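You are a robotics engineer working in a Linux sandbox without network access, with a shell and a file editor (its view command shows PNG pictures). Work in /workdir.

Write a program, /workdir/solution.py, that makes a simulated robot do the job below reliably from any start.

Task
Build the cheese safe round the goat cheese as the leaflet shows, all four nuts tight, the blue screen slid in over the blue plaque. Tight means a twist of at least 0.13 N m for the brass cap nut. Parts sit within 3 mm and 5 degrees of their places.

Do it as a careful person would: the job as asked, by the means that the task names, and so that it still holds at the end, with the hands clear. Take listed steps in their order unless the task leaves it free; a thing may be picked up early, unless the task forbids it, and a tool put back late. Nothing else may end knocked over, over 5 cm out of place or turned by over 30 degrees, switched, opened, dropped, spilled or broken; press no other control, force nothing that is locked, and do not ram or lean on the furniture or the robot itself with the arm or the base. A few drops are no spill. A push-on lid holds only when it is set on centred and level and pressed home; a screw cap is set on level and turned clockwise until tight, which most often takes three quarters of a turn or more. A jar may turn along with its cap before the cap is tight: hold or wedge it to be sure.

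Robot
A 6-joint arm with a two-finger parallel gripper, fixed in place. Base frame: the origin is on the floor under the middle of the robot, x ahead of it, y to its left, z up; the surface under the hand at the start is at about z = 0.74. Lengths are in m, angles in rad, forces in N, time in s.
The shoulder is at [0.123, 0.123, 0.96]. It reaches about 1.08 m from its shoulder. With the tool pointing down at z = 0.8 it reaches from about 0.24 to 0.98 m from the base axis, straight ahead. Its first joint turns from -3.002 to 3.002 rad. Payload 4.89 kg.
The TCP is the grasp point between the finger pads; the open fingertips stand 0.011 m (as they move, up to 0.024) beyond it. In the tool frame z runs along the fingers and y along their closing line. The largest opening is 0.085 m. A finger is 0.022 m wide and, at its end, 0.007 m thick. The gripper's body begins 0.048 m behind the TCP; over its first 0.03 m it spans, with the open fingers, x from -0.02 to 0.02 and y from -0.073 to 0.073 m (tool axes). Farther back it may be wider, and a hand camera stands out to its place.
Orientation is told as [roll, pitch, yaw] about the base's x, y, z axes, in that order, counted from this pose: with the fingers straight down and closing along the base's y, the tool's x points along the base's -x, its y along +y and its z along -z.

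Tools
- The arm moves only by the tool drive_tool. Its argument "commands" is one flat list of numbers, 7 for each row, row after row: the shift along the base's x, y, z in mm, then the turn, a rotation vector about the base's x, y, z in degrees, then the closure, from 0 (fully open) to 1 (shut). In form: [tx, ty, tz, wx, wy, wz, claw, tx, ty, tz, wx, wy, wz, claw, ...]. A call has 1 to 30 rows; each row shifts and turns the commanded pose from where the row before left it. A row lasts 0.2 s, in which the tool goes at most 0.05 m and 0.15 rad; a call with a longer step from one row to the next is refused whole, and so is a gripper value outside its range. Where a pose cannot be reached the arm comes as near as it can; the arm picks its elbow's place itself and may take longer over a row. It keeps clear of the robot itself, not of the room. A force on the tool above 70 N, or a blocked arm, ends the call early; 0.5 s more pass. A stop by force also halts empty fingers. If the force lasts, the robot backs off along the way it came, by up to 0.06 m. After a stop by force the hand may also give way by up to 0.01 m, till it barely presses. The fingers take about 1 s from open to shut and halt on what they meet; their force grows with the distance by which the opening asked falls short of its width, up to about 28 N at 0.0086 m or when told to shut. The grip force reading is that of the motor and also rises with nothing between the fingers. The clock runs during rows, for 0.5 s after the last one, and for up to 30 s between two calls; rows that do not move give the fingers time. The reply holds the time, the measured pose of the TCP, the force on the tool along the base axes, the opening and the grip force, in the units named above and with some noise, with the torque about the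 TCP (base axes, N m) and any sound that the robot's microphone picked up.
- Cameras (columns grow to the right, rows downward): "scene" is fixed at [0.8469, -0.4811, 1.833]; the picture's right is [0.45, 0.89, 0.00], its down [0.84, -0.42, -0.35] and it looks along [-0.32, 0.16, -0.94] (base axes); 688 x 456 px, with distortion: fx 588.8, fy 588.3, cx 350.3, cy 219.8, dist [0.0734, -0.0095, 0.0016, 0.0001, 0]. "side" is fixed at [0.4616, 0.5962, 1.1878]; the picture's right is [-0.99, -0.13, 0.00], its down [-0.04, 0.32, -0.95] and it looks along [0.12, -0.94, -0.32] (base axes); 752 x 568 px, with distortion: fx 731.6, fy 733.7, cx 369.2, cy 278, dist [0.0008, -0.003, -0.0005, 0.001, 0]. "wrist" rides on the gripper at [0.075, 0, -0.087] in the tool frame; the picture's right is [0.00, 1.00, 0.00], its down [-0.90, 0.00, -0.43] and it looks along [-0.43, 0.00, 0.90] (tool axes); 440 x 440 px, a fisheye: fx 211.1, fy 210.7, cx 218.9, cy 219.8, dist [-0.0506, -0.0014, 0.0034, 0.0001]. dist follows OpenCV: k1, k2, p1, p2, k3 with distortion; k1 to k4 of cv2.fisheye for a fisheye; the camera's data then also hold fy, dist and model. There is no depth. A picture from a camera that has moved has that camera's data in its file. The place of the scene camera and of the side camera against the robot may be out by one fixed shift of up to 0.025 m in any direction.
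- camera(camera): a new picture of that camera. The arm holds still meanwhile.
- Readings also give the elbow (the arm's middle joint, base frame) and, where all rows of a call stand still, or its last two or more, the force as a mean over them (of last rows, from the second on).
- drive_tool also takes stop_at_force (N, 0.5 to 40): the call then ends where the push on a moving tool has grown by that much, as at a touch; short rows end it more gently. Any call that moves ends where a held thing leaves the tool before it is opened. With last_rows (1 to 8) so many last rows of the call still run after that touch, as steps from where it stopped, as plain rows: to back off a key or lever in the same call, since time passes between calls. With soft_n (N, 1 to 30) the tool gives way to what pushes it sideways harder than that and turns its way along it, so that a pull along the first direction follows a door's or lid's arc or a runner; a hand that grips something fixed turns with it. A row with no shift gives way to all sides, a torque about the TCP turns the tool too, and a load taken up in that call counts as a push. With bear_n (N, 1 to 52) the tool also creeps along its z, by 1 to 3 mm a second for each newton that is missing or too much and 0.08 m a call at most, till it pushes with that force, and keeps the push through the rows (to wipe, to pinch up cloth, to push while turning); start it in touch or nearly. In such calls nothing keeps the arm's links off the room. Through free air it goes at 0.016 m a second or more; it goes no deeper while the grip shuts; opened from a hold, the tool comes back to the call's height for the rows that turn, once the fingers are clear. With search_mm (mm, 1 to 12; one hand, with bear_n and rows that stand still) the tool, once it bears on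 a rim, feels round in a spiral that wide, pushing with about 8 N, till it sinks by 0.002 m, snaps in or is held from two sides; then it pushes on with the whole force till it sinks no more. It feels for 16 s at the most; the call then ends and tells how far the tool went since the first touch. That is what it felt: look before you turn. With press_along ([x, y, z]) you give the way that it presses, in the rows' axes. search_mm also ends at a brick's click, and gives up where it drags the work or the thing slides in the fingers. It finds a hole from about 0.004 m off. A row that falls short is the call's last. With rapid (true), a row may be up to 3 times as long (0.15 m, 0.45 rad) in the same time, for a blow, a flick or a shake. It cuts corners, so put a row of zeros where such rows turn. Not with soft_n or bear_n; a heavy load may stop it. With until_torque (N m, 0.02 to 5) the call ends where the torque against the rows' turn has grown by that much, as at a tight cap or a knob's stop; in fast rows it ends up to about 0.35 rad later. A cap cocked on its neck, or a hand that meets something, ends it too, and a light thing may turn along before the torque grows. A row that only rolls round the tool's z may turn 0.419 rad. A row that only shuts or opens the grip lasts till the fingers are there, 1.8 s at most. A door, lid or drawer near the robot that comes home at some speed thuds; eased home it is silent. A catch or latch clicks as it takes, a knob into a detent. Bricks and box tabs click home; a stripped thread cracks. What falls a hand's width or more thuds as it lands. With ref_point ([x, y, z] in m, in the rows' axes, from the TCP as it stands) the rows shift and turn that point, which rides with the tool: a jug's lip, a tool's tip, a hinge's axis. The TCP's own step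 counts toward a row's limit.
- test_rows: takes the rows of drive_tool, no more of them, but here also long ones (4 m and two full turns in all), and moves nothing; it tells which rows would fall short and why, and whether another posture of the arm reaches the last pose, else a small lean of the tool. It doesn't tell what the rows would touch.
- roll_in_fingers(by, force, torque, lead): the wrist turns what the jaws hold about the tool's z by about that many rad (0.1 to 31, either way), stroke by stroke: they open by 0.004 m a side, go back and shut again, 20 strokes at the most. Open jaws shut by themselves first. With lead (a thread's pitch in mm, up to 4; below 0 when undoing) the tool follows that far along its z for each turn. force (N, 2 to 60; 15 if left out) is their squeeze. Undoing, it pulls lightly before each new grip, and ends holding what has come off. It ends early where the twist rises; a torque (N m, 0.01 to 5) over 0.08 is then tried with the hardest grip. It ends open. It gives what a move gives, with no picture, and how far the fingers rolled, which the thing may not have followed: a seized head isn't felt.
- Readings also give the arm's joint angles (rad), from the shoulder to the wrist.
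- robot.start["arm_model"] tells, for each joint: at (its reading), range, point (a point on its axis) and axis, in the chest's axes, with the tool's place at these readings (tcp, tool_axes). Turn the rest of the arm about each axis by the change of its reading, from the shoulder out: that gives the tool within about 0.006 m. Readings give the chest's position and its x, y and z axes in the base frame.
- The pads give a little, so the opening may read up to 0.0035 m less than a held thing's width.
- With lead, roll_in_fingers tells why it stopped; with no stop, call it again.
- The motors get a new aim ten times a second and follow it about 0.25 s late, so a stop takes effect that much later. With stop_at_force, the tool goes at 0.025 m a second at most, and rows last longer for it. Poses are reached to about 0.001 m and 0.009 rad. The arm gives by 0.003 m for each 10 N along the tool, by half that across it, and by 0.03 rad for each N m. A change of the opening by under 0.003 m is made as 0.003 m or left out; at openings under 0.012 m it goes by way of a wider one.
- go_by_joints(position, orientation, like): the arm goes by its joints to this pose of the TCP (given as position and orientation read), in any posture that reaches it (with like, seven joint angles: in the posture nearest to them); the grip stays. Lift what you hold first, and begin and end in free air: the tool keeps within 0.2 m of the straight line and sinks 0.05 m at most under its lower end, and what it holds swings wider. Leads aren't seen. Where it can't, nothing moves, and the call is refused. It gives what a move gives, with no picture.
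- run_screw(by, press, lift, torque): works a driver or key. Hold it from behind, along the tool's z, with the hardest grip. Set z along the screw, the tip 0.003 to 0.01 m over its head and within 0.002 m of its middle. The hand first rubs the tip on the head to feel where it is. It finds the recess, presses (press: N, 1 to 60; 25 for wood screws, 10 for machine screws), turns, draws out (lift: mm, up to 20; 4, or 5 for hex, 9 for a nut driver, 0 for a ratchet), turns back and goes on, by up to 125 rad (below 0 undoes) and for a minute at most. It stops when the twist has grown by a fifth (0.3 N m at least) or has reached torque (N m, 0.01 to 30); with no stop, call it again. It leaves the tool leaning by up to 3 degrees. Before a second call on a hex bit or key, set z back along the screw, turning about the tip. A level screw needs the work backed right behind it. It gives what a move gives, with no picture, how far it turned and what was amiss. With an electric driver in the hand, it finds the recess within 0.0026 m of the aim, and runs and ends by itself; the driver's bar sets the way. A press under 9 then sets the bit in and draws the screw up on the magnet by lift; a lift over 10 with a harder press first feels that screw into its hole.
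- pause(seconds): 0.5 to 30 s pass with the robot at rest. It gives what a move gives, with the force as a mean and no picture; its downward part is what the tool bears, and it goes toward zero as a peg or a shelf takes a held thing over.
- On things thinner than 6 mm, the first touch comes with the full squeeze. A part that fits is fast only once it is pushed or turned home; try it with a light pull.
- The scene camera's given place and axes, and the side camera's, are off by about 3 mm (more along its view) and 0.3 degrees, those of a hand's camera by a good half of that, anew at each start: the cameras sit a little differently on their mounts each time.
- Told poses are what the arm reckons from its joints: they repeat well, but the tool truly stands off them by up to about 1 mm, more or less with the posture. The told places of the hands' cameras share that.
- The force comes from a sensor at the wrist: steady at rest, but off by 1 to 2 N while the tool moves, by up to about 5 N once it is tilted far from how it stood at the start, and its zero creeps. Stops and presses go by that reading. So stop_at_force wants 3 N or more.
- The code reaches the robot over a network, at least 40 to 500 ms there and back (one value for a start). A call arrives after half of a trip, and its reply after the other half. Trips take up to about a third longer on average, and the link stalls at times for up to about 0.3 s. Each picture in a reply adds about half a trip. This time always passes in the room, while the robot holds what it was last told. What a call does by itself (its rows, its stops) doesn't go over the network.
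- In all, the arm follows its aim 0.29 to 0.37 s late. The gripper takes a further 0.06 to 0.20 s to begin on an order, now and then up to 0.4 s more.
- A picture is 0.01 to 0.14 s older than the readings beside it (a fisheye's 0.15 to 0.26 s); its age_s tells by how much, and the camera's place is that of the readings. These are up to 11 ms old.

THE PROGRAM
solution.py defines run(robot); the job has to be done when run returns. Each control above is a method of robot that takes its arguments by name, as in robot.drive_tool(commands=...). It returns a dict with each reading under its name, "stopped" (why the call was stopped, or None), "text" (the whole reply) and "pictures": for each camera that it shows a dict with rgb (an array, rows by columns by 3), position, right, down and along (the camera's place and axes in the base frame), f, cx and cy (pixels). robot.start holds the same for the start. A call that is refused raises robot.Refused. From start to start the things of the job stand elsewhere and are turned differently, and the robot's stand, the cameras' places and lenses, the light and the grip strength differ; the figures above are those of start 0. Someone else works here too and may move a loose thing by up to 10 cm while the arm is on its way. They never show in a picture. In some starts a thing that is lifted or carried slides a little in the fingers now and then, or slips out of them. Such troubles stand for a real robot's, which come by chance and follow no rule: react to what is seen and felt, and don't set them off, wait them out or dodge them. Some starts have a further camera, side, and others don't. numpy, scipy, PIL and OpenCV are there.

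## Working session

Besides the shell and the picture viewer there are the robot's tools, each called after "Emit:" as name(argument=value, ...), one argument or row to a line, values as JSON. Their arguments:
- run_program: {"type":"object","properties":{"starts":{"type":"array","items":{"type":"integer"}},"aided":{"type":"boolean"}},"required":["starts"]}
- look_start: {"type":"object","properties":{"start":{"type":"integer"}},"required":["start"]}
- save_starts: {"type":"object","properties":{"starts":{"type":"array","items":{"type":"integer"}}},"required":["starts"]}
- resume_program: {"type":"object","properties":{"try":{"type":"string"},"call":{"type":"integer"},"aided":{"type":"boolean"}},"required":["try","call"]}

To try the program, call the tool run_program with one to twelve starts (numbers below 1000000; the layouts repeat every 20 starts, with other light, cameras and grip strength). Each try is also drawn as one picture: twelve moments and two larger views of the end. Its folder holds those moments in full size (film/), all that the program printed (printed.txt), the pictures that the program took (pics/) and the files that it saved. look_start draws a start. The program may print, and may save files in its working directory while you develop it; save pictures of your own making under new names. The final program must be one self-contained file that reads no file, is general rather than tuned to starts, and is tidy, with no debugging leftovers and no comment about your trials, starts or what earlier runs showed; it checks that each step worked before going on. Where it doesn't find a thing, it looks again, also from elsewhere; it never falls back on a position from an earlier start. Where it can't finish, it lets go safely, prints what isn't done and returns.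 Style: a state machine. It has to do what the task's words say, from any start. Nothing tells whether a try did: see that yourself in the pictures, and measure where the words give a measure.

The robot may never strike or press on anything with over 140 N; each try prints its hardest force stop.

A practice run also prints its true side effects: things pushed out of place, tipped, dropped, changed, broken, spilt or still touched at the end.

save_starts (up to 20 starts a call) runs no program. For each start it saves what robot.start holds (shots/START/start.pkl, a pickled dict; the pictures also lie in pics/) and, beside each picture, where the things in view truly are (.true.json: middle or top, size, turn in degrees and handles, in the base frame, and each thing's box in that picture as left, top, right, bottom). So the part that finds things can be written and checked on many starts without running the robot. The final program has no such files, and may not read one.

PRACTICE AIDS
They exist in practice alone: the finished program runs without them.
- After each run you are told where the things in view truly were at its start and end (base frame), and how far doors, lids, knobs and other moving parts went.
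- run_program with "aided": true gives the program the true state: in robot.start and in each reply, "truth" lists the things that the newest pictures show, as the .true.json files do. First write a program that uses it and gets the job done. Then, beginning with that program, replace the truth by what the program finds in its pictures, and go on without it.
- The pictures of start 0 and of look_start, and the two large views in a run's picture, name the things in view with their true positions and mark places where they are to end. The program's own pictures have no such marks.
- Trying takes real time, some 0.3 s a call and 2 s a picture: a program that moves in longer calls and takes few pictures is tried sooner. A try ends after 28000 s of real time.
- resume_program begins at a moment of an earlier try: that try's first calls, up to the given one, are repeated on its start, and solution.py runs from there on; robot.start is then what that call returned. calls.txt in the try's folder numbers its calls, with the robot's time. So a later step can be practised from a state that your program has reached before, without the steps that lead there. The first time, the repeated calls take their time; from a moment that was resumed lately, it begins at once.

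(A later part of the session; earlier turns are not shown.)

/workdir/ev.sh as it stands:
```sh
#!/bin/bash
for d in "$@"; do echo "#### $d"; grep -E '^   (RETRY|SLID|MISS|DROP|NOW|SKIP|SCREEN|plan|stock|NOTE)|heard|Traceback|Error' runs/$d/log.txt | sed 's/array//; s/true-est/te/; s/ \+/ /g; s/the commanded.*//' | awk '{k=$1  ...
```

```bash
cd /workdir && W=190 ./ev.sh 026_start17; grep -E "roll_|seen" runs/026_start17/log.txt | cut -c1-260
```

```text
#### 026_start17
 stock [4, 1, 3, 1, 4, 1] True
 #139 drive 28 z 1050.3 F [-0.1, 0.2, -0.1] w 0.0 16.7 heard: thud | stopped in row 10: the held thing left the tool; 
 RETRY post ALIGN -> RECOVER #139 stopped in row 10: the held thing left the tool; 
 DROP post from [ 628.79 -436.02 196.11] origin [ 664.47 -428.14] base [ 362.77 -371.16] t 6.0
 NOW [([0.787, -0.463, 0.755], 90)]
 RETRY post LOCATE -> SURVEY #146 it is not where it was
 stock [1, 1, 3, 1, 4, 1] True
 plan post hold x -12 lean -90 None
 NOTE lying te [ 0.24 -0.13 0.82] 90 96.0 6
 RETRY post LIFT -> PARK #161 it has to be gripped anew
 plan post hold x -13 lean -45 None
 NOTE lying te [ 0.05 -0.1 0.82] 90 90.0 0
 SLID post LIFT #176 (4.2 -0.1 -3.9 | 0 -0 -0) True te (([-3.35, 0.1 , 3.48]), 90)
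 RETRY post LIFT -> PARK #176 it has to be gripped anew
 SLID post PARK #178 (-5.7 -0.3 -5.3 | 1 -0 -1) True te (([1.69, 0.85, 9.18]), 0)
 plan fly screen hold x -44 lean 0 None
 RETRY fly screen LIFT -> PARK #291 it has to be gripped anew
 SLID roof ALIGN #326 (-0.1 -0.2 2.3 | 2 -0 -0) True te (([0.57, 1.29, 0.27]), 0)
 RETRY nut ALIGN -> RECOVER #344 stopped in row 5: the held thing left the tool; 
 DROP nut from [ 278.07 -651.24 136.43] origin [ 277.98 -650.99] base [ 363.22 -369.86] t 4.2
 NOW [([0.295, -0.64, 0.749], 90)]
 plan nut hold x -19 lean 90 None
 RETRY nut APPROACH -> LOCATE #353 it has moved
 RETRY nut APPROACH -> APPROACH #357 it is not as it seemed
 plan nut hold x -19 lean -90 None
 NOTE lying te [ 0.52 -1.05 0.62] 90 -14.0 76
 RETRY nut LIFT -> PARK #365 it has to be gripped anew
 RETRY nut APPROACH -> APPROACH #375 it is not as it seemed
 plan nut hold x -18 lean -45 None
 NOTE lying te [-0.62 -0.79 0.62] 90 -120.0 -31
 RETRY nut LIFT -> PARK #382 it has to be gripped anew
 RETRY nut LIFT -> RECOVER #396 stopped in row 6: the held thing left the tool; 
 DROP nut from [ 264. -530.11 33.3 ] origin [ 263.78 -530.03] base [ 363.65 -370.01] t 1.9
 NOW [([0.265, -0.53, 0.751], 0)]
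 #411 drive 15 z 955.1 F [0.7, -0.1, -1.1] w 0.0 16.8 heard: thud | stopped in row 7: the held thing left the tool; 
 RETRY nut ALIGN -> RECOVER #411 stopped in row 7: the held thing left the tool; 
 DROP nut from [ 264.99 -530.73 187.05] origin [ 265.17 -530.26] base [ 363.42 -369.83] t 4.5
 NOW [([0.391, -0.559, 0.749], 90)]
 RETRY nut APPROACH -> APPROACH #420 it is not as it seemed
 plan nut hold x -18 lean -45 None
 NOTE lying te [ 0.07 -1.09 0.62] 90 112.0 22
 RETRY nut LIFT -> PARK #428 it has to be gripped anew
   seen post #77 [0.78, 0.81, 0.55, 0.35] (0.2 0.3 0.7 | -0 0 0) true [-0.1   0.97  0.82]
   seen post #107 [0.75, 0.52, 0.57, 0.49] (0.2 -0.3 -1.3 | 0 0 -0) true [0.53 0.06 0.82]
   seen post #129 [0.84, 0.88, 0.41, 0.42] (-0.1 0.4 0.1 | -0 0 1) true [-0.94  0.38  0.82]
   seen post #213 [0.77, 0.75, 0.61, 0.65] (0.1 -0.2 0.7 | 0 0 -1) true [ 1.07 -0.33  0.82]
   seen cheese #235 [0.92] (-1.2 0.6 0.0 | -0 -0 0) true [-0.34  0.33  0.32]
   seen fly screen #258 [0.88, 0.89, 0.5, 0.52] (-0.0 -0.5 1.9 | 0 -0 -0) true [0.61 0.11 1.32]
   seen fly screen #282 [0.96, 0.96, 0.54, 0.43] (-0.0 -0.1 -0.0 | 0 -0 -5) true [0.95 0.73 1.32]
   seen fly screen #315 [0.86, 0.86, 0.49, 0.51] (-0.0 0.0 0.5 | -0 -0 5) true [-0.73  0.93  1.32]
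   seen roof #334 [0.8, 0.8, 0.49, 0.24] (-0.6 -0.0 1.3 | 0 0 -0) true [-0.34  0.72  1.32]
  #457 roll_  24 15 0.2 0.8 z 915.1 F [0.49, -0.1, -0.87] w 28.5 0.0 fingers rolled: 18.326 | strokes: 7
  #458 roll_  24 15 0.2 0.8 z 912.8 F [0.35, 0.03, -0.68] w 28.5 0.1 fingers rolled: 15.708 | strokes: 6
  #459 roll_  24 15 0.2 0.8 z 912.5 F [0.83, 0.32, -0.89] w 28.5 0.0 fingers rolled: 7.243 | strokes: 8 | stopped: the twist at the wrist rose to the torque asked for
  #481 roll_  24 15 0.2 0.8 z 915.9 F [0.77, 0.5, -1.02] w 28.5 0.0 fingers rolled: 18.326 | strokes: 7
  #482 roll_  24 15 0.2 0.8 z 914.4 F [0.93, 0.46, -0.78] w 28.5 0.1 fingers rolled: 15.708 | strokes: 6
  #483 roll_  24 15 0.2 0.8 z 913.7 F [0.8, 0.8, -0.9] w 28.5 0.0 fingers rolled: 4.677 | strokes: 4 | stopped: the twist at the wrist rose to the torque asked for
  #506 roll_  24 15 0.2 0.8 z 916.6 F [0.92, 0.32, -0.39] w 28.5 0.1 fingers rolled: 18.326 | strokes: 7
  #507 roll_  24 15 0.2 0.8 z 915.7 F [0.73, 0.4, -0.88] w 28.5 0.1 fingers rolled: 15.708 | strokes: 6
  #508 roll_  24 15 0.2 0.8 z 915.0 F [0.6, 0.07, -0.79] w 28.5 0.1 fingers rolled: 4.346 | strokes: 4 | stopped: the twist at the wrist rose to the torque asked for
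  #536 roll_  24 15 0.2 0.8 z 915.6 F [0.95, 0.16, -0.77] w 28.5 0.0 fingers rolled: 18.326 | strokes: 7
  #537 roll_  24 15 0.2 0.8 z 915.1 F [1.51, 0.6, -0.83] w 28.5 0.0 fingers rolled: 15.708 | strokes: 6
  #538 roll_  24 15 0.2 0.8 z 913.9 F [1.0, 0.29, -1.0] w 28.1 0.1 fingers rolled: 11.467 | strokes: 8
  #539 roll_  24 15 0.175 0.8 z 913.2 F [1.09, 0.45, -1.16] w 28.5 0.1 fingers rolled: 13.265 | strokes: 8
  #540 roll_  24 15 0.175 0.8 z 913.0 F [1.19, 0.4, -1.08] w 28.5 0.1 fingers rolled: 4.835 | strokes: 6 | stopped: the twist at the wrist rose to the torque asked for
   seen blue screen #569 [0.8, 0.8, 0.39, 0.36] (0.3 0.0 0.1 | -0 0 1) true [0.12 0.64 0.82]
```

View /workdir/runs/026_start17/film.png

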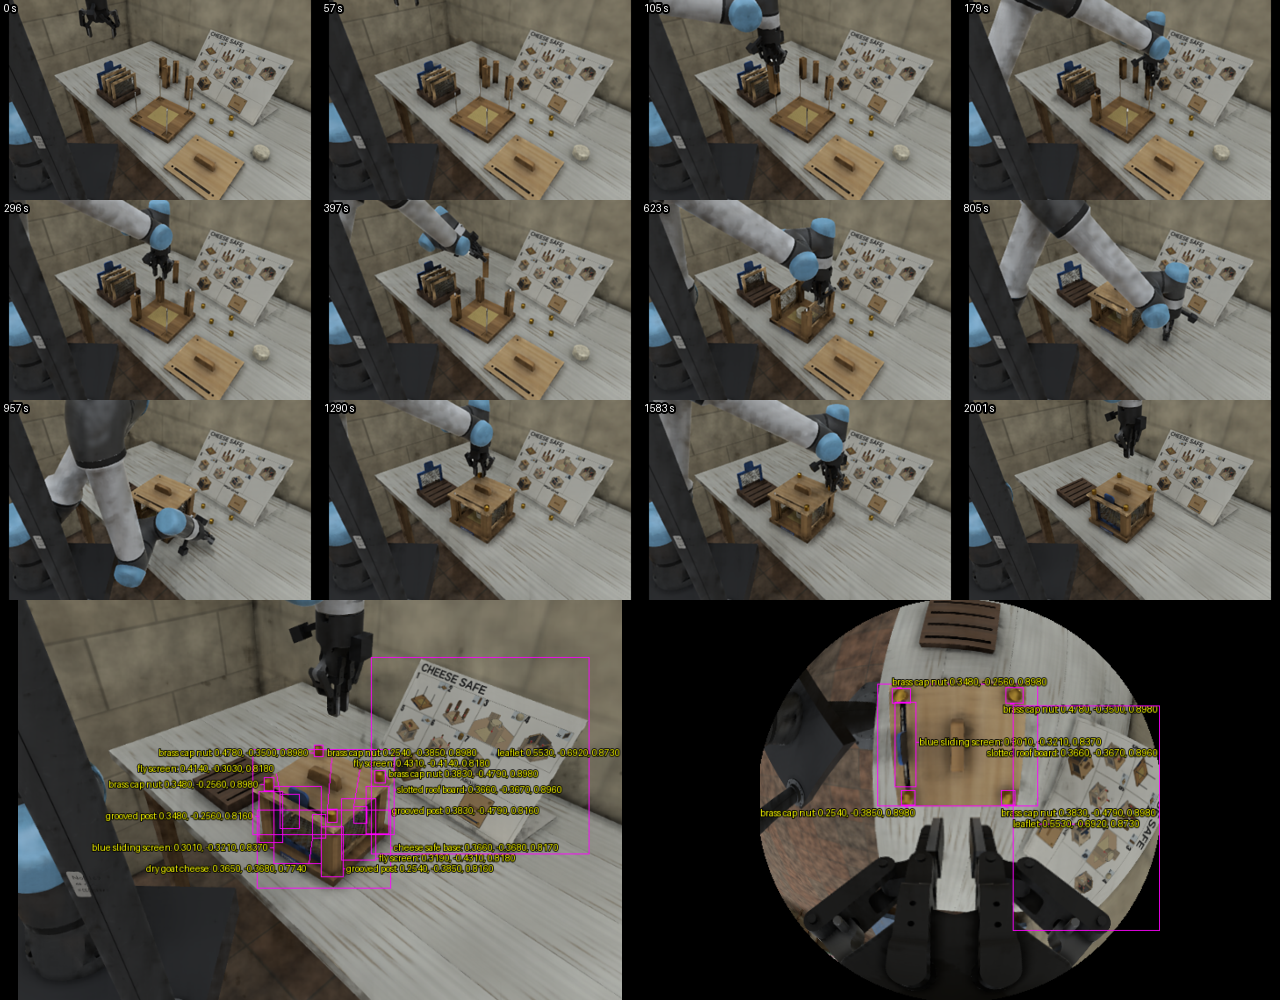

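Emit:
run_program(
  starts=[16,18,19,1,3,4,100,101,102,103,104,105],
  aided=true,
)

```text
start 16: the program ran to its end; ended at 2186 s after 711 calls; force stops 0; side effects: none; picture: runs/027_start16/film.png
truly, at the start (base frame, m): cheese safe base middle [0.457, -0.332, 0.817], turned -136.0 degrees; grooved post middle [0.659, -0.267, 0.802], turned -26.0 degrees; grooved post middle [0.677, 0.022, 0.802], turned 173.0 degrees; grooved post middle [0.282, -0.254, 0.802], turned -71.0 degrees; grooved post middle [0.644, -0.372, 0.802], turned 20.0 degrees; fly screen middle [0.724, -0.11, 0.805], turned -68.0 degrees; fly screen middle [0.759, -0.096, 0.805], turned -68.0 degrees; fly screen middle [0.794, -0.082, 0.805], turned -68.0 degrees; blue sliding screen middle [0.829, -0.067, 0.824], turned -68.0 degrees; slotted roof board middle [0.212, -0.448, 0.758], turned -127.0 degrees; dry goat cheese middle [0.109, -0.602, 0.756], turned 58.0 degrees; brass cap nut middle [0.389, -0.591, 0.751], turned -72.0 degrees; brass cap nut middle [0.589, -0.398, 0.751], turned -59.0 degrees; brass cap nut middle [0.58, -0.464, 0.751], turned 25.0 degrees; brass cap nut middle [0.509, -0.512, 0.751], turned 100.0 degrees; leaflet middle [0.637, -0.627, 0.873], turned -143.0 degrees
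truly, at the end (base frame, m): cheese safe base middle [0.454, -0.331, 0.817], turned -138.0 degrees; grooved post middle [0.342, -0.325, 0.816], turned -48.0 degrees; grooved post middle [0.567, -0.337, 0.816], turned 130.0 degrees; grooved post middle [0.46, -0.218, 0.816], turned -137.0 degrees; grooved post middle [0.449, -0.444, 0.816], turned 42.0 degrees; fly screen middle [0.513, -0.278, 0.818], turned -48.0 degrees; fly screen middle [0.396, -0.385, 0.818], turned -48.0 degrees; fly screen middle [0.704, -0.196, 0.763], turned 113.0 degrees; blue sliding screen middle [0.829, -0.068, 0.824], turned -68.0 degrees; slotted roof board middle [0.453, -0.331, 0.896], turned -138.0 degrees; dry goat cheese middle [0.453, -0.331, 0.774], turned 100.0 degrees; brass cap nut middle [0.459, -0.218, 0.898], turned -63.0 degrees; brass cap nut middle [0.341, -0.325, 0.898], turned 62.0 degrees; brass cap nut middle [0.567, -0.337, 0.898], turned 144.0 degrees; brass cap nut middle [0.448, -0.444, 0.898], turned -78.0 degrees
fly screen: it has to be gripped anew
fly screen: it does not go in
fly screen: it has slid in the fingers
fly screen: it has slid in the fingers
fly screen: it has slid in the fingers
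fly screen: it has slid in the fingers
fly screen: it has slid in the fingers
fly screen: it has slid in the fingers
fly screen: it has slid in the fingers
fly screen: it has slid in the fingers
fly screen: it has slid in the fingers
fly screen: it has slid in the fingers
fly screen: it has slid in the fingers
fly screen: it has slid in the fingers
fly screen: it has slid in the fingers
fly screen: it has slid in the fingers
fly screen: the fingers missed it
fly screen: it is not where it was
fly screen: none is seen
blue screen: it is not where it was
blue screen: none is seen
The cheese safe is built.

start 18: the program ran to its end; ended at 1570 s after 468 calls; force stops 0; side effects: none; picture: runs/027_start18/film.png
truly, at the start (base frame, m): cheese safe base middle [0.398, -0.386, 0.817], turned -136.0 degrees; grooved post middle [0.441, -0.178, 0.802], turned -117.0 degrees; grooved post middle [0.645, -0.466, 0.802], turned 76.0 degrees; grooved post middle [0.267, -0.312, 0.802], turned 118.0 degrees; grooved post middle [0.583, -0.419, 0.802], turned 73.0 degrees; fly screen middle [0.689, -0.288, 0.805], turned -11.0 degrees; fly screen middle [0.696, -0.25, 0.805], turned -11.0 degrees; fly screen middle [0.703, -0.213, 0.805], turned -11.0 degrees; blue sliding screen middle [0.71, -0.176, 0.824], turned -11.0 degrees; slotted roof board middle [0.202, -0.54, 0.758], turned -135.0 degrees; dry goat cheese middle [0.378, -0.673, 0.756], turned -63.0 degrees; brass cap nut middle [0.47, -0.25, 0.751], turned 157.0 degrees; brass cap nut middle [0.17, -0.749, 0.751], turned 131.0 degrees; brass cap nut middle [0.147, -0.667, 0.751], turned 43.0 degrees; brass cap nut middle [0.593, -0.486, 0.751], turned -129.0 degrees
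truly, at the end (base frame, m): cheese safe base middle [0.399, -0.385, 0.817], turned -137.0 degrees; grooved post middle [0.403, -0.272, 0.816], turned -137.0 degrees; grooved post middle [0.512, -0.389, 0.816], turned 133.0 degrees; grooved post middle [0.286, -0.381, 0.816], turned -47.0 degrees; grooved post middle [0.396, -0.498, 0.816], turned 42.0 degrees; fly screen middle [0.458, -0.331, 0.818], turned -47.0 degrees; fly screen middle [0.342, -0.439, 0.818], turned -47.0 degrees; fly screen middle [0.454, -0.443, 0.818], turned 43.0 degrees; blue sliding screen middle [0.344, -0.326, 0.837], turned -137.0 degrees; slotted roof board middle [0.399, -0.385, 0.896], turned -137.0 degrees; dry goat cheese middle [0.399, -0.385, 0.774], turned -50.0 degrees; brass cap nut middle [0.402, -0.272, 0.898], turned -163.0 degrees; brass cap nut middle [0.512, -0.388, 0.898], turned 149.0 degrees; brass cap nut middle [0.286, -0.382, 0.898], turned 16.0 degrees; brass cap nut middle [0.396, -0.498, 0.898], turned 29.0 degrees
fly screen: it has to be gripped anew
fly screen: it does not go in
nut: stopped in row 7: the held thing left the tool; the commanded pose is now the measured one
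nut: it is not as it seemed
nut: it has to be gripped anew
nut: it is not as it seemed
nut: it has to be gripped anew
The cheese safe is built.

start 19: the program ran to its end; ended at 1841 s after 643 calls; force stops 0; side effects: none; picture: runs/027_start19/film.png
truly, at the start (base frame, m): cheese safe base middle [0.525, -0.395, 0.817], turned -27.0 degrees; grooved post middle [0.736, -0.36, 0.802], turned 19.0 degrees; grooved post middle [0.399, -0.273, 0.802], turned 163.0 degrees; grooved post middle [0.588, -0.142, 0.802], turned -49.0 degrees; grooved post middle [0.636, -0.177, 0.802], turned 7.0 degrees; fly screen middle [0.783, -0.204, 0.805], turned -26.0 degrees; fly screen middle [0.8, -0.17, 0.805], turned -26.0 degrees; fly screen middle [0.816, -0.136, 0.805], turned -26.0 degrees; blue sliding screen middle [0.833, -0.102, 0.824], turned -26.0 degrees; slotted roof board middle [0.267, -0.499, 0.758], turned 135.0 degrees; dry goat cheese middle [0.182, -0.647, 0.756], turned 148.0 degrees; brass cap nut middle [0.275, -0.72, 0.751], turned 108.0 degrees; brass cap nut middle [0.467, -0.569, 0.751], turned -54.0 degrees; brass cap nut middle [0.252, -0.777, 0.751], turned 94.0 degrees; brass cap nut middle [0.389, -0.645, 0.751], turned -177.0 degrees; screen holder middle [0.808, -0.153, 0.756], turned -116.0 degrees
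truly, at the end (base frame, m): cheese safe base middle [0.518, -0.391, 0.817], turned -29.0 degrees; grooved post middle [0.487, -0.282, 0.816], turned -119.0 degrees; grooved post middle [0.627, -0.359, 0.816], turned 151.0 degrees; grooved post middle [0.41, -0.422, 0.816], turned -29.0 degrees; grooved post middle [0.55, -0.5, 0.816], turned 61.0 degrees; fly screen middle [0.557, -0.321, 0.818], turned -29.0 degrees; fly screen middle [0.448, -0.352, 0.818], turned -119.0 degrees; fly screen middle [0.589, -0.429, 0.818], turned -119.0 degrees; blue sliding screen middle [0.479, -0.461, 0.837], turned -29.0 degrees; slotted roof board middle [0.518, -0.39, 0.896], turned -29.0 degrees; dry goat cheese middle [0.52, -0.391, 0.774], turned -166.0 degrees; brass cap nut middle [0.627, -0.36, 0.898], turned 123.0 degrees; brass cap nut middle [0.41, -0.422, 0.898], turned -145.0 degrees; brass cap nut middle [0.487, -0.282, 0.898], turned 124.0 degrees; brass cap nut middle [0.549, -0.5, 0.898], turned 37.0 degrees; leaflet middle [0.64, -0.642, 0.873], turned -136.0 degrees
post: stopped in row 7: the held thing left the tool; the commanded pose is now the measured one
fly screen: it has to be gripped anew
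fly screen: it does not go in
fly screen: it has slid in the fingers
fly screen: it does not go in
nut: stopped in row 5: the held thing left the tool; the commanded pose is now the measured one
nut: it is not as it seemed
nut: it is not as it seemed
nut: it has to be gripped anew
nut: stopped in row 6: the held thing left the tool; the commanded pose is now the measured one
nut: it is not as it seemed
nut: it is not as it seemed
nut: it has to be gripped anew
nut: it has to be gripped anew
The cheese safe is built.

start 1: the program ran to its end; ended at 1657 s after 516 calls; force stops 0; side effects: none; picture: runs/027_start1/film.png
truly, at the start (base frame, m): cheese safe base middle [0.349, -0.443, 0.817], turned 46.0 degrees; grooved post middle [0.51, -0.504, 0.802], turned 166.0 degrees; grooved post middle [0.552, -0.371, 0.802], turned -170.0 degrees; grooved post middle [0.464, -0.355, 0.802], turned -139.0 degrees; grooved post middle [0.528, -0.427, 0.802], turned -55.0 degrees; fly screen middle [0.664, -0.262, 0.805], turned -38.0 degrees; fly screen middle [0.687, -0.232, 0.805], turned -38.0 degrees; fly screen middle [0.711, -0.202, 0.805], turned -38.0 degrees; blue sliding screen middle [0.734, -0.172, 0.824], turned -38.0 degrees; slotted roof board middle [0.212, -0.676, 0.758], turned -140.0 degrees; dry goat cheese middle [0.101, -0.803, 0.756], turned 118.0 degrees; brass cap nut middle [0.452, -0.566, 0.751], turned -47.0 degrees; brass cap nut middle [0.481, -0.593, 0.751], turned -178.0 degrees; brass cap nut middle [0.378, -0.858, 0.751], turned -69.0 degrees; brass cap nut middle [0.048, -0.635, 0.751], turned 114.0 degrees; screen holder middle [0.699, -0.217, 0.756], turned -128.0 degrees
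truly, at the end (base frame, m): cheese safe base middle [0.347, -0.441, 0.817], turned 45.0 degrees; grooved post middle [0.233, -0.441, 0.816], turned -44.0 degrees; grooved post middle [0.46, -0.44, 0.816], turned 135.0 degrees; grooved post middle [0.346, -0.328, 0.816], turned -135.0 degrees; grooved post middle [0.347, -0.554, 0.816], turned 45.0 degrees; fly screen middle [0.402, -0.383, 0.818], turned -44.0 degrees; fly screen middle [0.289, -0.498, 0.818], turned -45.0 degrees; fly screen middle [0.289, -0.385, 0.818], turned -135.0 degrees; blue sliding screen middle [0.403, -0.497, 0.837], turned -135.0 degrees; slotted roof board middle [0.347, -0.441, 0.896], turned 45.0 degrees; dry goat cheese middle [0.346, -0.44, 0.774], turned 148.0 degrees; brass cap nut middle [0.346, -0.328, 0.898], turned 93.0 degrees; brass cap nut middle [0.46, -0.441, 0.898], turned -167.0 degrees; brass cap nut middle [0.234, -0.441, 0.898], turned -73.0 degrees; brass cap nut middle [0.347, -0.554, 0.898], turned 126.0 degrees
post: it has slid in the fingers
post: stopped in row 28: the held thing left the tool; the commanded pose is now the measured one
cheese: stopped in row 7: the held thing left the tool; the commanded pose is now the measured one
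cheese: stopped in row 23: the held thing left the tool; the commanded pose is now the measured one
cheese: it is not home
fly screen: it has to be gripped anew
fly screen: it has slid in the fingers
fly screen: it has slid in the fingers
roof: it has moved
roof: it has slid in the fingers
The cheese safe is built.

start 3: the program ran to its end; ended at 1684 s after 513 calls; force stops 0; side effects: none; picture: runs/027_start3/film.png
truly, at the start (base frame, m): cheese safe base middle [0.481, -0.004, 0.817], turned -93.0 degrees; grooved post middle [0.673, -0.045, 0.802], turned 141.0 degrees; grooved post middle [0.555, 0.239, 0.802], turned -99.0 degrees; grooved post middle [0.522, 0.172, 0.802], turned -6.0 degrees; grooved post middle [0.696, 0.371, 0.802], turned -70.0 degrees; fly screen middle [0.457, 0.301, 0.805], turned 2.0 degrees; fly screen middle [0.456, 0.339, 0.805], turned 2.0 degrees; fly screen middle [0.455, 0.377, 0.805], turned 2.0 degrees; blue sliding screen middle [0.454, 0.415, 0.824], turned 2.0 degrees; slotted roof board middle [0.406, -0.256, 0.758], turned -179.0 degrees; dry goat cheese middle [0.482, -0.462, 0.756], turned -138.0 degrees; brass cap nut middle [0.613, -0.364, 0.751], turned 114.0 degrees; brass cap nut middle [0.631, -0.095, 0.751], turned -140.0 degrees; brass cap nut middle [0.597, -0.235, 0.751], turned -81.0 degrees; brass cap nut middle [0.671, -0.518, 0.751], turned 127.0 degrees; screen holder middle [0.456, 0.358, 0.756], turned -88.0 degrees
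truly, at the end (base frame, m): cheese safe base middle [0.48, -0.003, 0.817], turned -94.0 degrees; grooved post middle [0.555, -0.088, 0.816], turned 86.0 degrees; grooved post middle [0.565, 0.072, 0.816], turned 176.0 degrees; grooved post middle [0.396, -0.078, 0.816], turned -4.0 degrees; grooved post middle [0.405, 0.082, 0.816], turned -94.0 degrees; fly screen middle [0.485, 0.076, 0.818], turned -4.0 degrees; fly screen middle [0.476, -0.084, 0.818], turned -3.0 degrees; fly screen middle [0.56, -0.008, 0.818], turned -93.0 degrees; blue sliding screen middle [0.4, 0.003, 0.837], turned -94.0 degrees; slotted roof board middle [0.481, -0.003, 0.896], turned -94.0 degrees; dry goat cheese middle [0.48, -0.003, 0.774], turned -99.0 degrees; brass cap nut middle [0.565, 0.072, 0.898], turned -91.0 degrees; brass cap nut middle [0.405, 0.082, 0.898], turned 14.0 degrees; brass cap nut middle [0.395, -0.078, 0.898], turned -99.0 degrees; brass cap nut middle [0.555, -0.088, 0.898], turned 30.0 degrees; leaflet middle [0.837, 0.007, 0.873], turned -98.0 degrees
post: stopped in row 8: the held thing left the tool; the commanded pose is now the measured one
fly screen: it has to be gripped anew
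nut: stopped in row 4: the held thing left the tool; the commanded pose is now the measured one
nut: it is not as it seemed
nut: it has to be gripped anew
nut: stopped in row 21: the held thing left the tool; the commanded pose is now the measured one
nut: it is not where it was
nut: stopped in row 6: the held thing left the tool; the commanded pose is now the measured one
nut: it is not as it seemed
nut: it has to be gripped anew
The cheese safe is built.

start 4: the program ran to its end; ended at 1663 s after 483 calls; force stops 0; side effects: none; picture: runs/027_start4/film.png
truly, at the start (base frame, m): cheese safe base middle [0.428, -0.361, 0.817], turned 47.0 degrees; grooved post middle [0.532, -0.243, 0.802], turned -144.0 degrees; grooved post middle [0.867, -0.093, 0.802], turned 104.0 degrees; grooved post middle [0.709, -0.386, 0.802], turned -96.0 degrees; grooved post middle [0.549, -0.501, 0.802], turned -4.0 degrees; fly screen middle [0.598, -0.168, 0.805], turned -36.0 degrees; fly screen middle [0.62, -0.137, 0.805], turned -36.0 degrees; fly screen middle [0.642, -0.106, 0.805], turned -36.0 degrees; blue sliding screen middle [0.665, -0.075, 0.824], turned -36.0 degrees; slotted roof board middle [0.201, -0.518, 0.758], turned -137.0 degrees; dry goat cheese middle [0.272, -0.695, 0.756], turned -97.0 degrees; brass cap nut middle [0.389, -0.535, 0.751], turned 19.0 degrees; brass cap nut middle [0.478, -0.525, 0.751], turned -46.0 degrees; brass cap nut middle [0.489, -0.601, 0.751], turned 146.0 degrees; brass cap nut middle [0.098, -0.755, 0.751], turned 131.0 degrees; screen holder middle [0.631, -0.122, 0.756], turned -126.0 degrees
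truly, at the end (base frame, m): cheese safe base middle [0.423, -0.358, 0.817], turned 47.0 degrees; grooved post middle [0.418, -0.245, 0.816], turned -133.0 degrees; grooved post middle [0.536, -0.353, 0.816], turned 137.0 degrees; grooved post middle [0.309, -0.362, 0.816], turned -43.0 degrees; grooved post middle [0.427, -0.47, 0.816], turned 48.0 degrees; fly screen middle [0.478, -0.299, 0.818], turned -43.0 degrees; fly screen middle [0.369, -0.416, 0.818], turned -43.0 degrees; fly screen middle [0.364, -0.303, 0.818], turned -133.0 degrees; blue sliding screen middle [0.482, -0.411, 0.837], turned -133.0 degrees; slotted roof board middle [0.423, -0.357, 0.896], turned 47.0 degrees; dry goat cheese middle [0.423, -0.356, 0.774], turned -65.0 degrees; brass cap nut middle [0.419, -0.245, 0.898], turned -113.0 degrees; brass cap nut middle [0.428, -0.471, 0.898], turned 101.0 degrees; brass cap nut middle [0.536, -0.353, 0.898], turned 155.0 degrees; brass cap nut middle [0.31, -0.362, 0.898], turned 125.0 degrees; leaflet middle [0.596, -0.691, 0.873], turned -133.0 degrees
fly screen: it has to be gripped anew
roof: stopped in row 7: the held thing left the tool; the commanded pose is now the measured one
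roof: stopped in row 10: the held thing left the tool; the commanded pose is now the measured one
roof: stopped in row 6: the held thing left the tool; the commanded pose is now the measured one
roof: it has moved
The cheese safe is built.

start 100: the program ran to its end; ended at 1973 s after 586 calls; force stops 0; side effects: none; picture: runs/027_start100/film.png
truly, at the start (base frame, m): cheese safe base middle [0.534, -0.334, 0.817], turned -126.0 degrees; grooved post middle [0.751, -0.394, 0.802], turned 8.0 degrees; grooved post middle [0.63, -0.18, 0.802], turned -70.0 degrees; grooved post middle [0.849, -0.318, 0.802], turned -121.0 degrees; grooved post middle [0.698, -0.185, 0.802], turned 131.0 degrees; fly screen middle [0.765, -0.085, 0.805], turned -33.0 degrees; fly screen middle [0.785, -0.053, 0.805], turned -33.0 degrees; fly screen middle [0.806, -0.021, 0.805], turned -33.0 degrees; blue sliding screen middle [0.827, 0.011, 0.824], turned -33.0 degrees; slotted roof board middle [0.38, -0.537, 0.758], turned -136.0 degrees; dry goat cheese middle [0.417, -0.797, 0.756], turned 143.0 degrees; brass cap nut middle [0.264, -0.693, 0.751], turned -140.0 degrees; brass cap nut middle [0.719, -0.459, 0.751], turned 135.0 degrees; brass cap nut middle [0.179, -0.54, 0.751], turned 160.0 degrees; brass cap nut middle [0.604, -0.558, 0.751], turned -9.0 degrees
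truly, at the end (base frame, m): cheese safe base middle [0.535, -0.337, 0.817], turned -128.0 degrees; grooved post middle [0.423, -0.35, 0.816], turned -39.0 degrees; grooved post middle [0.521, -0.224, 0.816], turned -128.0 degrees; grooved post middle [0.648, -0.323, 0.816], turned 142.0 degrees; grooved post middle [0.549, -0.449, 0.816], turned 52.0 degrees; fly screen middle [0.585, -0.275, 0.818], turned -38.0 degrees; fly screen middle [0.486, -0.4, 0.818], turned -38.0 degrees; fly screen middle [0.598, -0.387, 0.818], turned 52.0 degrees; blue sliding screen middle [0.473, -0.287, 0.837], turned -128.0 degrees; slotted roof board middle [0.536, -0.337, 0.896], turned -128.0 degrees; dry goat cheese middle [0.535, -0.337, 0.774], turned 165.0 degrees; brass cap nut middle [0.522, -0.224, 0.898], turned -107.0 degrees; brass cap nut middle [0.423, -0.35, 0.898], turned 105.0 degrees; brass cap nut middle [0.648, -0.323, 0.898], turned 93.0 degrees; brass cap nut middle [0.549, -0.449, 0.898], turned -47.0 degrees; leaflet middle [0.714, -0.679, 0.873], turned -132.0 degrees
fly screen: stopped in row 5: the held thing left the tool; the commanded pose is now the measured one
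fly screen: it has to be gripped anew
fly screen: it does not go in
fly screen: it does not go in
fly screen: stopped in row 7: the held thing left the tool; the commanded pose is now the measured one
nut: stopped in row 17: the held thing left the tool; the commanded pose is now the measured one
nut: it has to be gripped anew
nut: it is not as it seemed
nut: it has to be gripped anew
The cheese safe is built.

start 101: the program ran to its end; ended at 1647 s after 448 calls; force stops 0; side effects: none; picture: runs/027_start101/film.png
truly, at the start (base frame, m): cheese safe base middle [0.349, -0.443, 0.817], turned 46.0 degrees; grooved post middle [0.51, -0.504, 0.802], turned 166.0 degrees; grooved post middle [0.552, -0.371, 0.802], turned -170.0 degrees; grooved post middle [0.464, -0.355, 0.802], turned -139.0 degrees; grooved post middle [0.528, -0.427, 0.802], turned -55.0 degrees; fly screen middle [0.664, -0.262, 0.805], turned -38.0 degrees; fly screen middle [0.687, -0.232, 0.805], turned -38.0 degrees; fly screen middle [0.711, -0.202, 0.805], turned -38.0 degrees; blue sliding screen middle [0.734, -0.173, 0.824], turned -38.0 degrees; slotted roof board middle [0.212, -0.676, 0.758], turned -140.0 degrees; dry goat cheese middle [0.1, -0.803, 0.756], turned 118.0 degrees; brass cap nut middle [0.452, -0.566, 0.751], turned -47.0 degrees; brass cap nut middle [0.481, -0.593, 0.751], turned -178.0 degrees; brass cap nut middle [0.378, -0.858, 0.751], turned -69.0 degrees; brass cap nut middle [0.048, -0.635, 0.751], turned 114.0 degrees; screen holder middle [0.699, -0.217, 0.756], turned -128.0 degrees
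truly, at the end (base frame, m): cheese safe base middle [0.339, -0.444, 0.817], turned 45.0 degrees; grooved post middle [0.226, -0.443, 0.816], turned -45.0 degrees; grooved post middle [0.452, -0.444, 0.816], turned 135.0 degrees; grooved post middle [0.34, -0.33, 0.816], turned -135.0 degrees; grooved post middle [0.339, -0.557, 0.816], turned 45.0 degrees; fly screen middle [0.396, -0.386, 0.818], turned -45.0 degrees; fly screen middle [0.282, -0.5, 0.818], turned -45.0 degrees; fly screen middle [0.283, -0.387, 0.818], turned -135.0 degrees; blue sliding screen middle [0.395, -0.501, 0.837], turned -135.0 degrees; slotted roof board middle [0.338, -0.444, 0.896], turned 45.0 degrees; dry goat cheese middle [0.339, -0.443, 0.774], turned 147.0 degrees; brass cap nut middle [0.452, -0.444, 0.898], turned 103.0 degrees; brass cap nut middle [0.226, -0.443, 0.898], turned -171.0 degrees; brass cap nut middle [0.34, -0.331, 0.898], turned -42.0 degrees; brass cap nut middle [0.339, -0.557, 0.898], turned 123.0 degrees
fly screen: it has to be gripped anew
roof: it has moved
The cheese safe is built.

start 102: the program ran to its end; ended at 1151 s after 585 calls; force stops 0; side effects: none; picture: runs/027_start102/film.png
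truly, at the start (base frame, m): cheese safe base middle [0.448, -0.315, 0.817], turned -38.0 degrees; grooved post middle [0.647, -0.507, 0.802], turned 162.0 degrees; grooved post middle [0.619, -0.213, 0.802], turned 159.0 degrees; grooved post middle [0.671, -0.444, 0.802], turned 56.0 degrees; grooved post middle [0.516, -0.159, 0.802], turned 50.0 degrees; fly screen middle [0.696, -0.154, 0.805], turned -31.0 degrees; fly screen middle [0.716, -0.121, 0.805], turned -31.0 degrees; fly screen middle [0.735, -0.088, 0.805], turned -31.0 degrees; blue sliding screen middle [0.755, -0.056, 0.824], turned -31.0 degrees; slotted roof board middle [0.258, -0.547, 0.758], turned -120.0 degrees; dry goat cheese middle [0.134, -0.705, 0.756], turned 38.0 degrees; brass cap nut middle [0.397, -0.733, 0.751], turned -51.0 degrees; brass cap nut middle [0.5, -0.529, 0.751], turned -57.0 degrees; brass cap nut middle [0.083, -0.634, 0.751], turned -117.0 degrees; brass cap nut middle [0.512, -0.64, 0.751], turned 55.0 degrees
truly, at the end (base frame, m): cheese safe base middle [0.447, -0.315, 0.817], turned -38.0 degrees; grooved post middle [0.433, -0.202, 0.816], turned -127.0 degrees; grooved post middle [0.559, -0.3, 0.816], turned 142.0 degrees; grooved post middle [0.335, -0.328, 0.816], turned -38.0 degrees; grooved post middle [0.461, -0.427, 0.816], turned 52.0 degrees; fly screen middle [0.496, -0.251, 0.818], turned -38.0 degrees; fly screen middle [0.384, -0.266, 0.818], turned -128.0 degrees; fly screen middle [0.51, -0.363, 0.818], turned -128.0 degrees; blue sliding screen middle [0.755, -0.056, 0.824], turned -31.0 degrees; slotted roof board middle [0.258, -0.547, 0.758], turned -120.0 degrees; dry goat cheese middle [0.134, -0.705, 0.756], turned 38.0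 degrees; brass cap nut middle [0.397, -0.733, 0.751], turned -51.0 degrees; brass cap nut middle [0.5, -0.529, 0.751], turned -57.0 degrees; brass cap nut middle [0.627, -0.413, 0.751], turned -99.0 degrees; brass cap nut middle [0.512, -0.64, 0.751], turned 55.0 degrees; leaflet middle [0.693, -0.68, 0.873], turned -131.0 degrees
base: its pictures do not agree
cheese: none is seen
fly screen: it has to be gripped anew
roof: none is seen
nut: the safe has moved
nut: the safe has moved
nut: the safe has moved
nut: the safe has moved
nut: the safe has moved
nut: the safe has moved
nut: the safe has moved
nut: the safe has moved
nut: the safe has moved
nut: the safe has moved
nut: the safe has moved
nut: the safe has moved
nut: the safe has moved
nut: the safe has moved
nut: the safe has moved
nut: the safe has moved
nut: the safe has moved
nut: the safe has moved
nut: the safe has moved
nut: the safe has moved
nut: the safe has moved
nut: the safe has moved
nut: the safe has moved
nut: the safe has moved
nut: the safe has moved
nut: the safe has moved
nut: the safe has moved
nut: the safe has moved
nut: the safe has moved
nut: the safe has moved
nut: the safe has moved
nut: the safe has moved
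nut: the safe has moved
nut: the safe has moved
nut: the safe has moved
nut: the safe has moved
nut: the safe has moved
nut: the safe has moved
nut: the safe has moved
nut: the safe has moved
nut: the safe has moved
nut: the safe has moved
nut: the safe has moved
nut: the safe has moved
nut: the safe has moved
nut: the safe has moved
nut: the safe has moved
nut: the safe has moved
nut: the safe has moved
nut: the safe has moved
nut: the safe has moved
nut: the safe has moved
nut: the safe has moved
nut: the safe has moved
nut: the safe has moved
nut: the safe has moved
nut: the safe has moved
nut: the safe has moved
nut: the safe has moved
nut: the safe has moved
nut: the safe has moved
nut: the safe has moved
nut: the safe has moved
nut: the safe has moved
nut: the safe has moved
nut: the safe has moved
nut: the safe has moved
nut: the safe has moved
nut: the safe has moved
nut: the safe has moved
nut: the safe has moved
Not done: 4 x nut, 1 x blue screen

start 103: the program ran to its end; ended at 1441 s after 379 calls; force stops 0; side effects: none; picture: runs/027_start103/film.png
truly, at the start (base frame, m): cheese safe base middle [0.481, -0.004, 0.817], turned -93.0 degrees; grooved post middle [0.673, -0.045, 0.802], turned 141.0 degrees; grooved post middle [0.555, 0.239, 0.802], turned -99.0 degrees; grooved post middle [0.522, 0.172, 0.802], turned -6.0 degrees; grooved post middle [0.696, 0.371, 0.802], turned -70.0 degrees; fly screen middle [0.457, 0.301, 0.805], turned 2.0 degrees; fly screen middle [0.456, 0.339, 0.805], turned 2.0 degrees; fly screen middle [0.455, 0.377, 0.805], turned 2.0 degrees; blue sliding screen middle [0.454, 0.415, 0.824], turned 2.0 degrees; slotted roof board middle [0.406, -0.256, 0.758], turned -179.0 degrees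; dry goat cheese middle [0.482, -0.462, 0.756], turned -138.0 degrees; brass cap nut middle [0.613, -0.364, 0.751], turned 114.0 degrees; brass cap nut middle [0.631, -0.095, 0.751], turned -140.0 degrees; brass cap nut middle [0.597, -0.235, 0.751], turned -81.0 degrees; brass cap nut middle [0.671, -0.518, 0.751], turned 127.0 degrees; screen holder middle [0.456, 0.358, 0.756], turned -88.0 degrees
truly, at the end (base frame, m): cheese safe base middle [0.477, -0.001, 0.817], turned -92.0 degrees; grooved post middle [0.554, -0.084, 0.816], turned 88.0 degrees; grooved post middle [0.561, 0.076, 0.816], turned 177.0 degrees; grooved post middle [0.4, 0.082, 0.816], turned -93.0 degrees; grooved post middle [0.394, -0.078, 0.816], turned -2.0 degrees; fly screen middle [0.481, 0.08, 0.818], turned -2.0 degrees; fly screen middle [0.475, -0.08, 0.818], turned -2.0 degrees; fly screen middle [0.558, -0.004, 0.818], turned 88.0 degrees; blue sliding screen middle [0.397, 0.002, 0.837], turned -92.0 degrees; slotted roof board middle [0.478, -0.001, 0.896], turned -92.0 degrees; dry goat cheese middle [0.477, -0.002, 0.774], turned -96.0 degrees; brass cap nut middle [0.401, 0.082, 0.898], turned 84.0 degrees; brass cap nut middle [0.394, -0.078, 0.898], turned -21.0 degrees; brass cap nut middle [0.561, 0.075, 0.898], turned -79.0 degrees; brass cap nut middle [0.554, -0.084, 0.898], turned 125.0 degrees; leaflet middle [0.837, 0.007, 0.873], turned -98.0 degrees
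fly screen: it has to be gripped anew
The cheese safe is built.

start 104: the program ran to its end; ended at 1668 s after 448 calls; force stops 0; side effects: none; picture: runs/027_start104/film.png
truly, at the start (base frame, m): cheese safe base middle [0.428, -0.361, 0.817], turned 47.0 degrees; grooved post middle [0.533, -0.243, 0.802], turned -144.0 degrees; grooved post middle [0.867, -0.093, 0.802], turned 104.0 degrees; grooved post middle [0.71, -0.386, 0.802], turned -96.0 degrees; grooved post middle [0.549, -0.501, 0.802], turned -4.0 degrees; fly screen middle [0.598, -0.168, 0.805], turned -36.0 degrees; fly screen middle [0.62, -0.137, 0.805], turned -36.0 degrees; fly screen middle [0.642, -0.106, 0.805], turned -36.0 degrees; blue sliding screen middle [0.665, -0.075, 0.824], turned -36.0 degrees; slotted roof board middle [0.201, -0.518, 0.758], turned -137.0 degrees; dry goat cheese middle [0.272, -0.695, 0.756], turned -97.0 degrees; brass cap nut middle [0.389, -0.535, 0.751], turned 19.0 degrees; brass cap nut middle [0.479, -0.525, 0.751], turned -46.0 degrees; brass cap nut middle [0.489, -0.601, 0.751], turned 146.0 degrees; brass cap nut middle [0.098, -0.755, 0.751], turned 131.0 degrees; leaflet middle [0.596, -0.691, 0.873], turned -133.0 degrees
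truly, at the end (base frame, m): cheese safe base middle [0.422, -0.362, 0.817], turned 47.0 degrees; grooved post middle [0.417, -0.249, 0.816], turned -133.0 degrees; grooved post middle [0.535, -0.359, 0.816], turned 136.0 degrees; grooved post middle [0.308, -0.366, 0.816], turned -44.0 degrees; grooved post middle [0.425, -0.475, 0.816], turned 47.0 degrees; fly screen middle [0.476, -0.304, 0.818], turned -43.0 degrees; fly screen middle [0.367, -0.421, 0.818], turned -43.0 degrees; fly screen middle [0.362, -0.308, 0.818], turned -133.0 degrees; blue sliding screen middle [0.479, -0.417, 0.837], turned -133.0 degrees; slotted roof board middle [0.42, -0.362, 0.896], turned 47.0 degrees; dry goat cheese middle [0.42, -0.361, 0.774], turned -64.0 degrees; brass cap nut middle [0.418, -0.249, 0.898], turned -109.0 degrees; brass cap nut middle [0.425, -0.475, 0.898], turned 86.0 degrees; brass cap nut middle [0.535, -0.358, 0.898], turned 151.0 degrees; brass cap nut middle [0.308, -0.366, 0.898], turned 124.0 degrees; leaflet middle [0.596, -0.691, 0.873], turned -133.0 degrees
fly screen: it has to be gripped anew
The cheese safe is built.

start 105: the program ran to its end; ended at 1688 s after 496 calls; force stops 0; side effects: none; picture: runs/027_start105/film.png
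truly, at the start (base frame, m): cheese safe base middle [0.507, -0.387, 0.817], turned 131.0 degrees; grooved post middle [0.631, -0.29, 0.802], turned 116.0 degrees; grooved post middle [0.669, -0.499, 0.802], turned -132.0 degrees; grooved post middle [0.883, -0.216, 0.802], turned 47.0 degrees; grooved post middle [0.708, -0.295, 0.802], turned 80.0 degrees; fly screen middle [0.698, -0.16, 0.805], turned -21.0 degrees; fly screen middle [0.711, -0.124, 0.805], turned -21.0 degrees; fly screen middle [0.725, -0.089, 0.805], turned -21.0 degrees; blue sliding screen middle [0.738, -0.053, 0.824], turned -21.0 degrees; slotted roof board middle [0.352, -0.585, 0.758], turned -134.0 degrees; dry goat cheese middle [0.122, -0.713, 0.756], turned 175.0 degrees; brass cap nut middle [0.344, -0.301, 0.751], turned -90.0 degrees; brass cap nut middle [0.556, -0.605, 0.751], turned 113.0 degrees; brass cap nut middle [0.212, -0.524, 0.751], turned -26.0 degrees; brass cap nut middle [0.463, -0.667, 0.751], turned -50.0 degrees; screen holder middle [0.718, -0.106, 0.756], turned -111.0 degrees
truly, at the end (base frame, m): cheese safe base middle [0.495, -0.382, 0.817], turned 134.0 degrees; grooved post middle [0.493, -0.495, 0.816], turned 44.0 degrees; grooved post middle [0.497, -0.27, 0.816], turned -136.0 degrees; grooved post middle [0.382, -0.38, 0.816], turned -46.0 degrees; grooved post middle [0.608, -0.384, 0.816], turned 135.0 degrees; fly screen middle [0.437, -0.438, 0.818], turned -46.0 degrees; fly screen middle [0.439, -0.325, 0.818], turned -136.0 degrees; fly screen middle [0.551, -0.44, 0.818], turned -136.0 degrees; blue sliding screen middle [0.553, -0.327, 0.837], turned -46.0 degrees; slotted roof board middle [0.494, -0.382, 0.896], turned 134.0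 degrees; dry goat cheese middle [0.495, -0.382, 0.774], turned -155.0 degrees; brass cap nut middle [0.608, -0.384, 0.898], turned -101.0 degrees; brass cap nut middle [0.497, -0.269, 0.898], turned 113.0 degrees; brass cap nut middle [0.493, -0.495, 0.898], turned -12.0 degrees; brass cap nut middle [0.382, -0.381, 0.898], turned -21.0 degrees; leaflet middle [0.769, -0.591, 0.873], turned -134.0 degrees
fly screen: it has to be gripped anew
roof: stopped in row 3: the held thing left the tool; the commanded pose is now the measured one
nut: stopped in row 4: the held thing left the tool; the commanded pose is now the measured one
nut: it is not as it seemed
nut: it is not as it seemed
nut: it is not as it seemed
nut: it has to be gripped anew
nut: it is not as it seemed
nut: it has to be gripped anew
The cheese safe is built.
```

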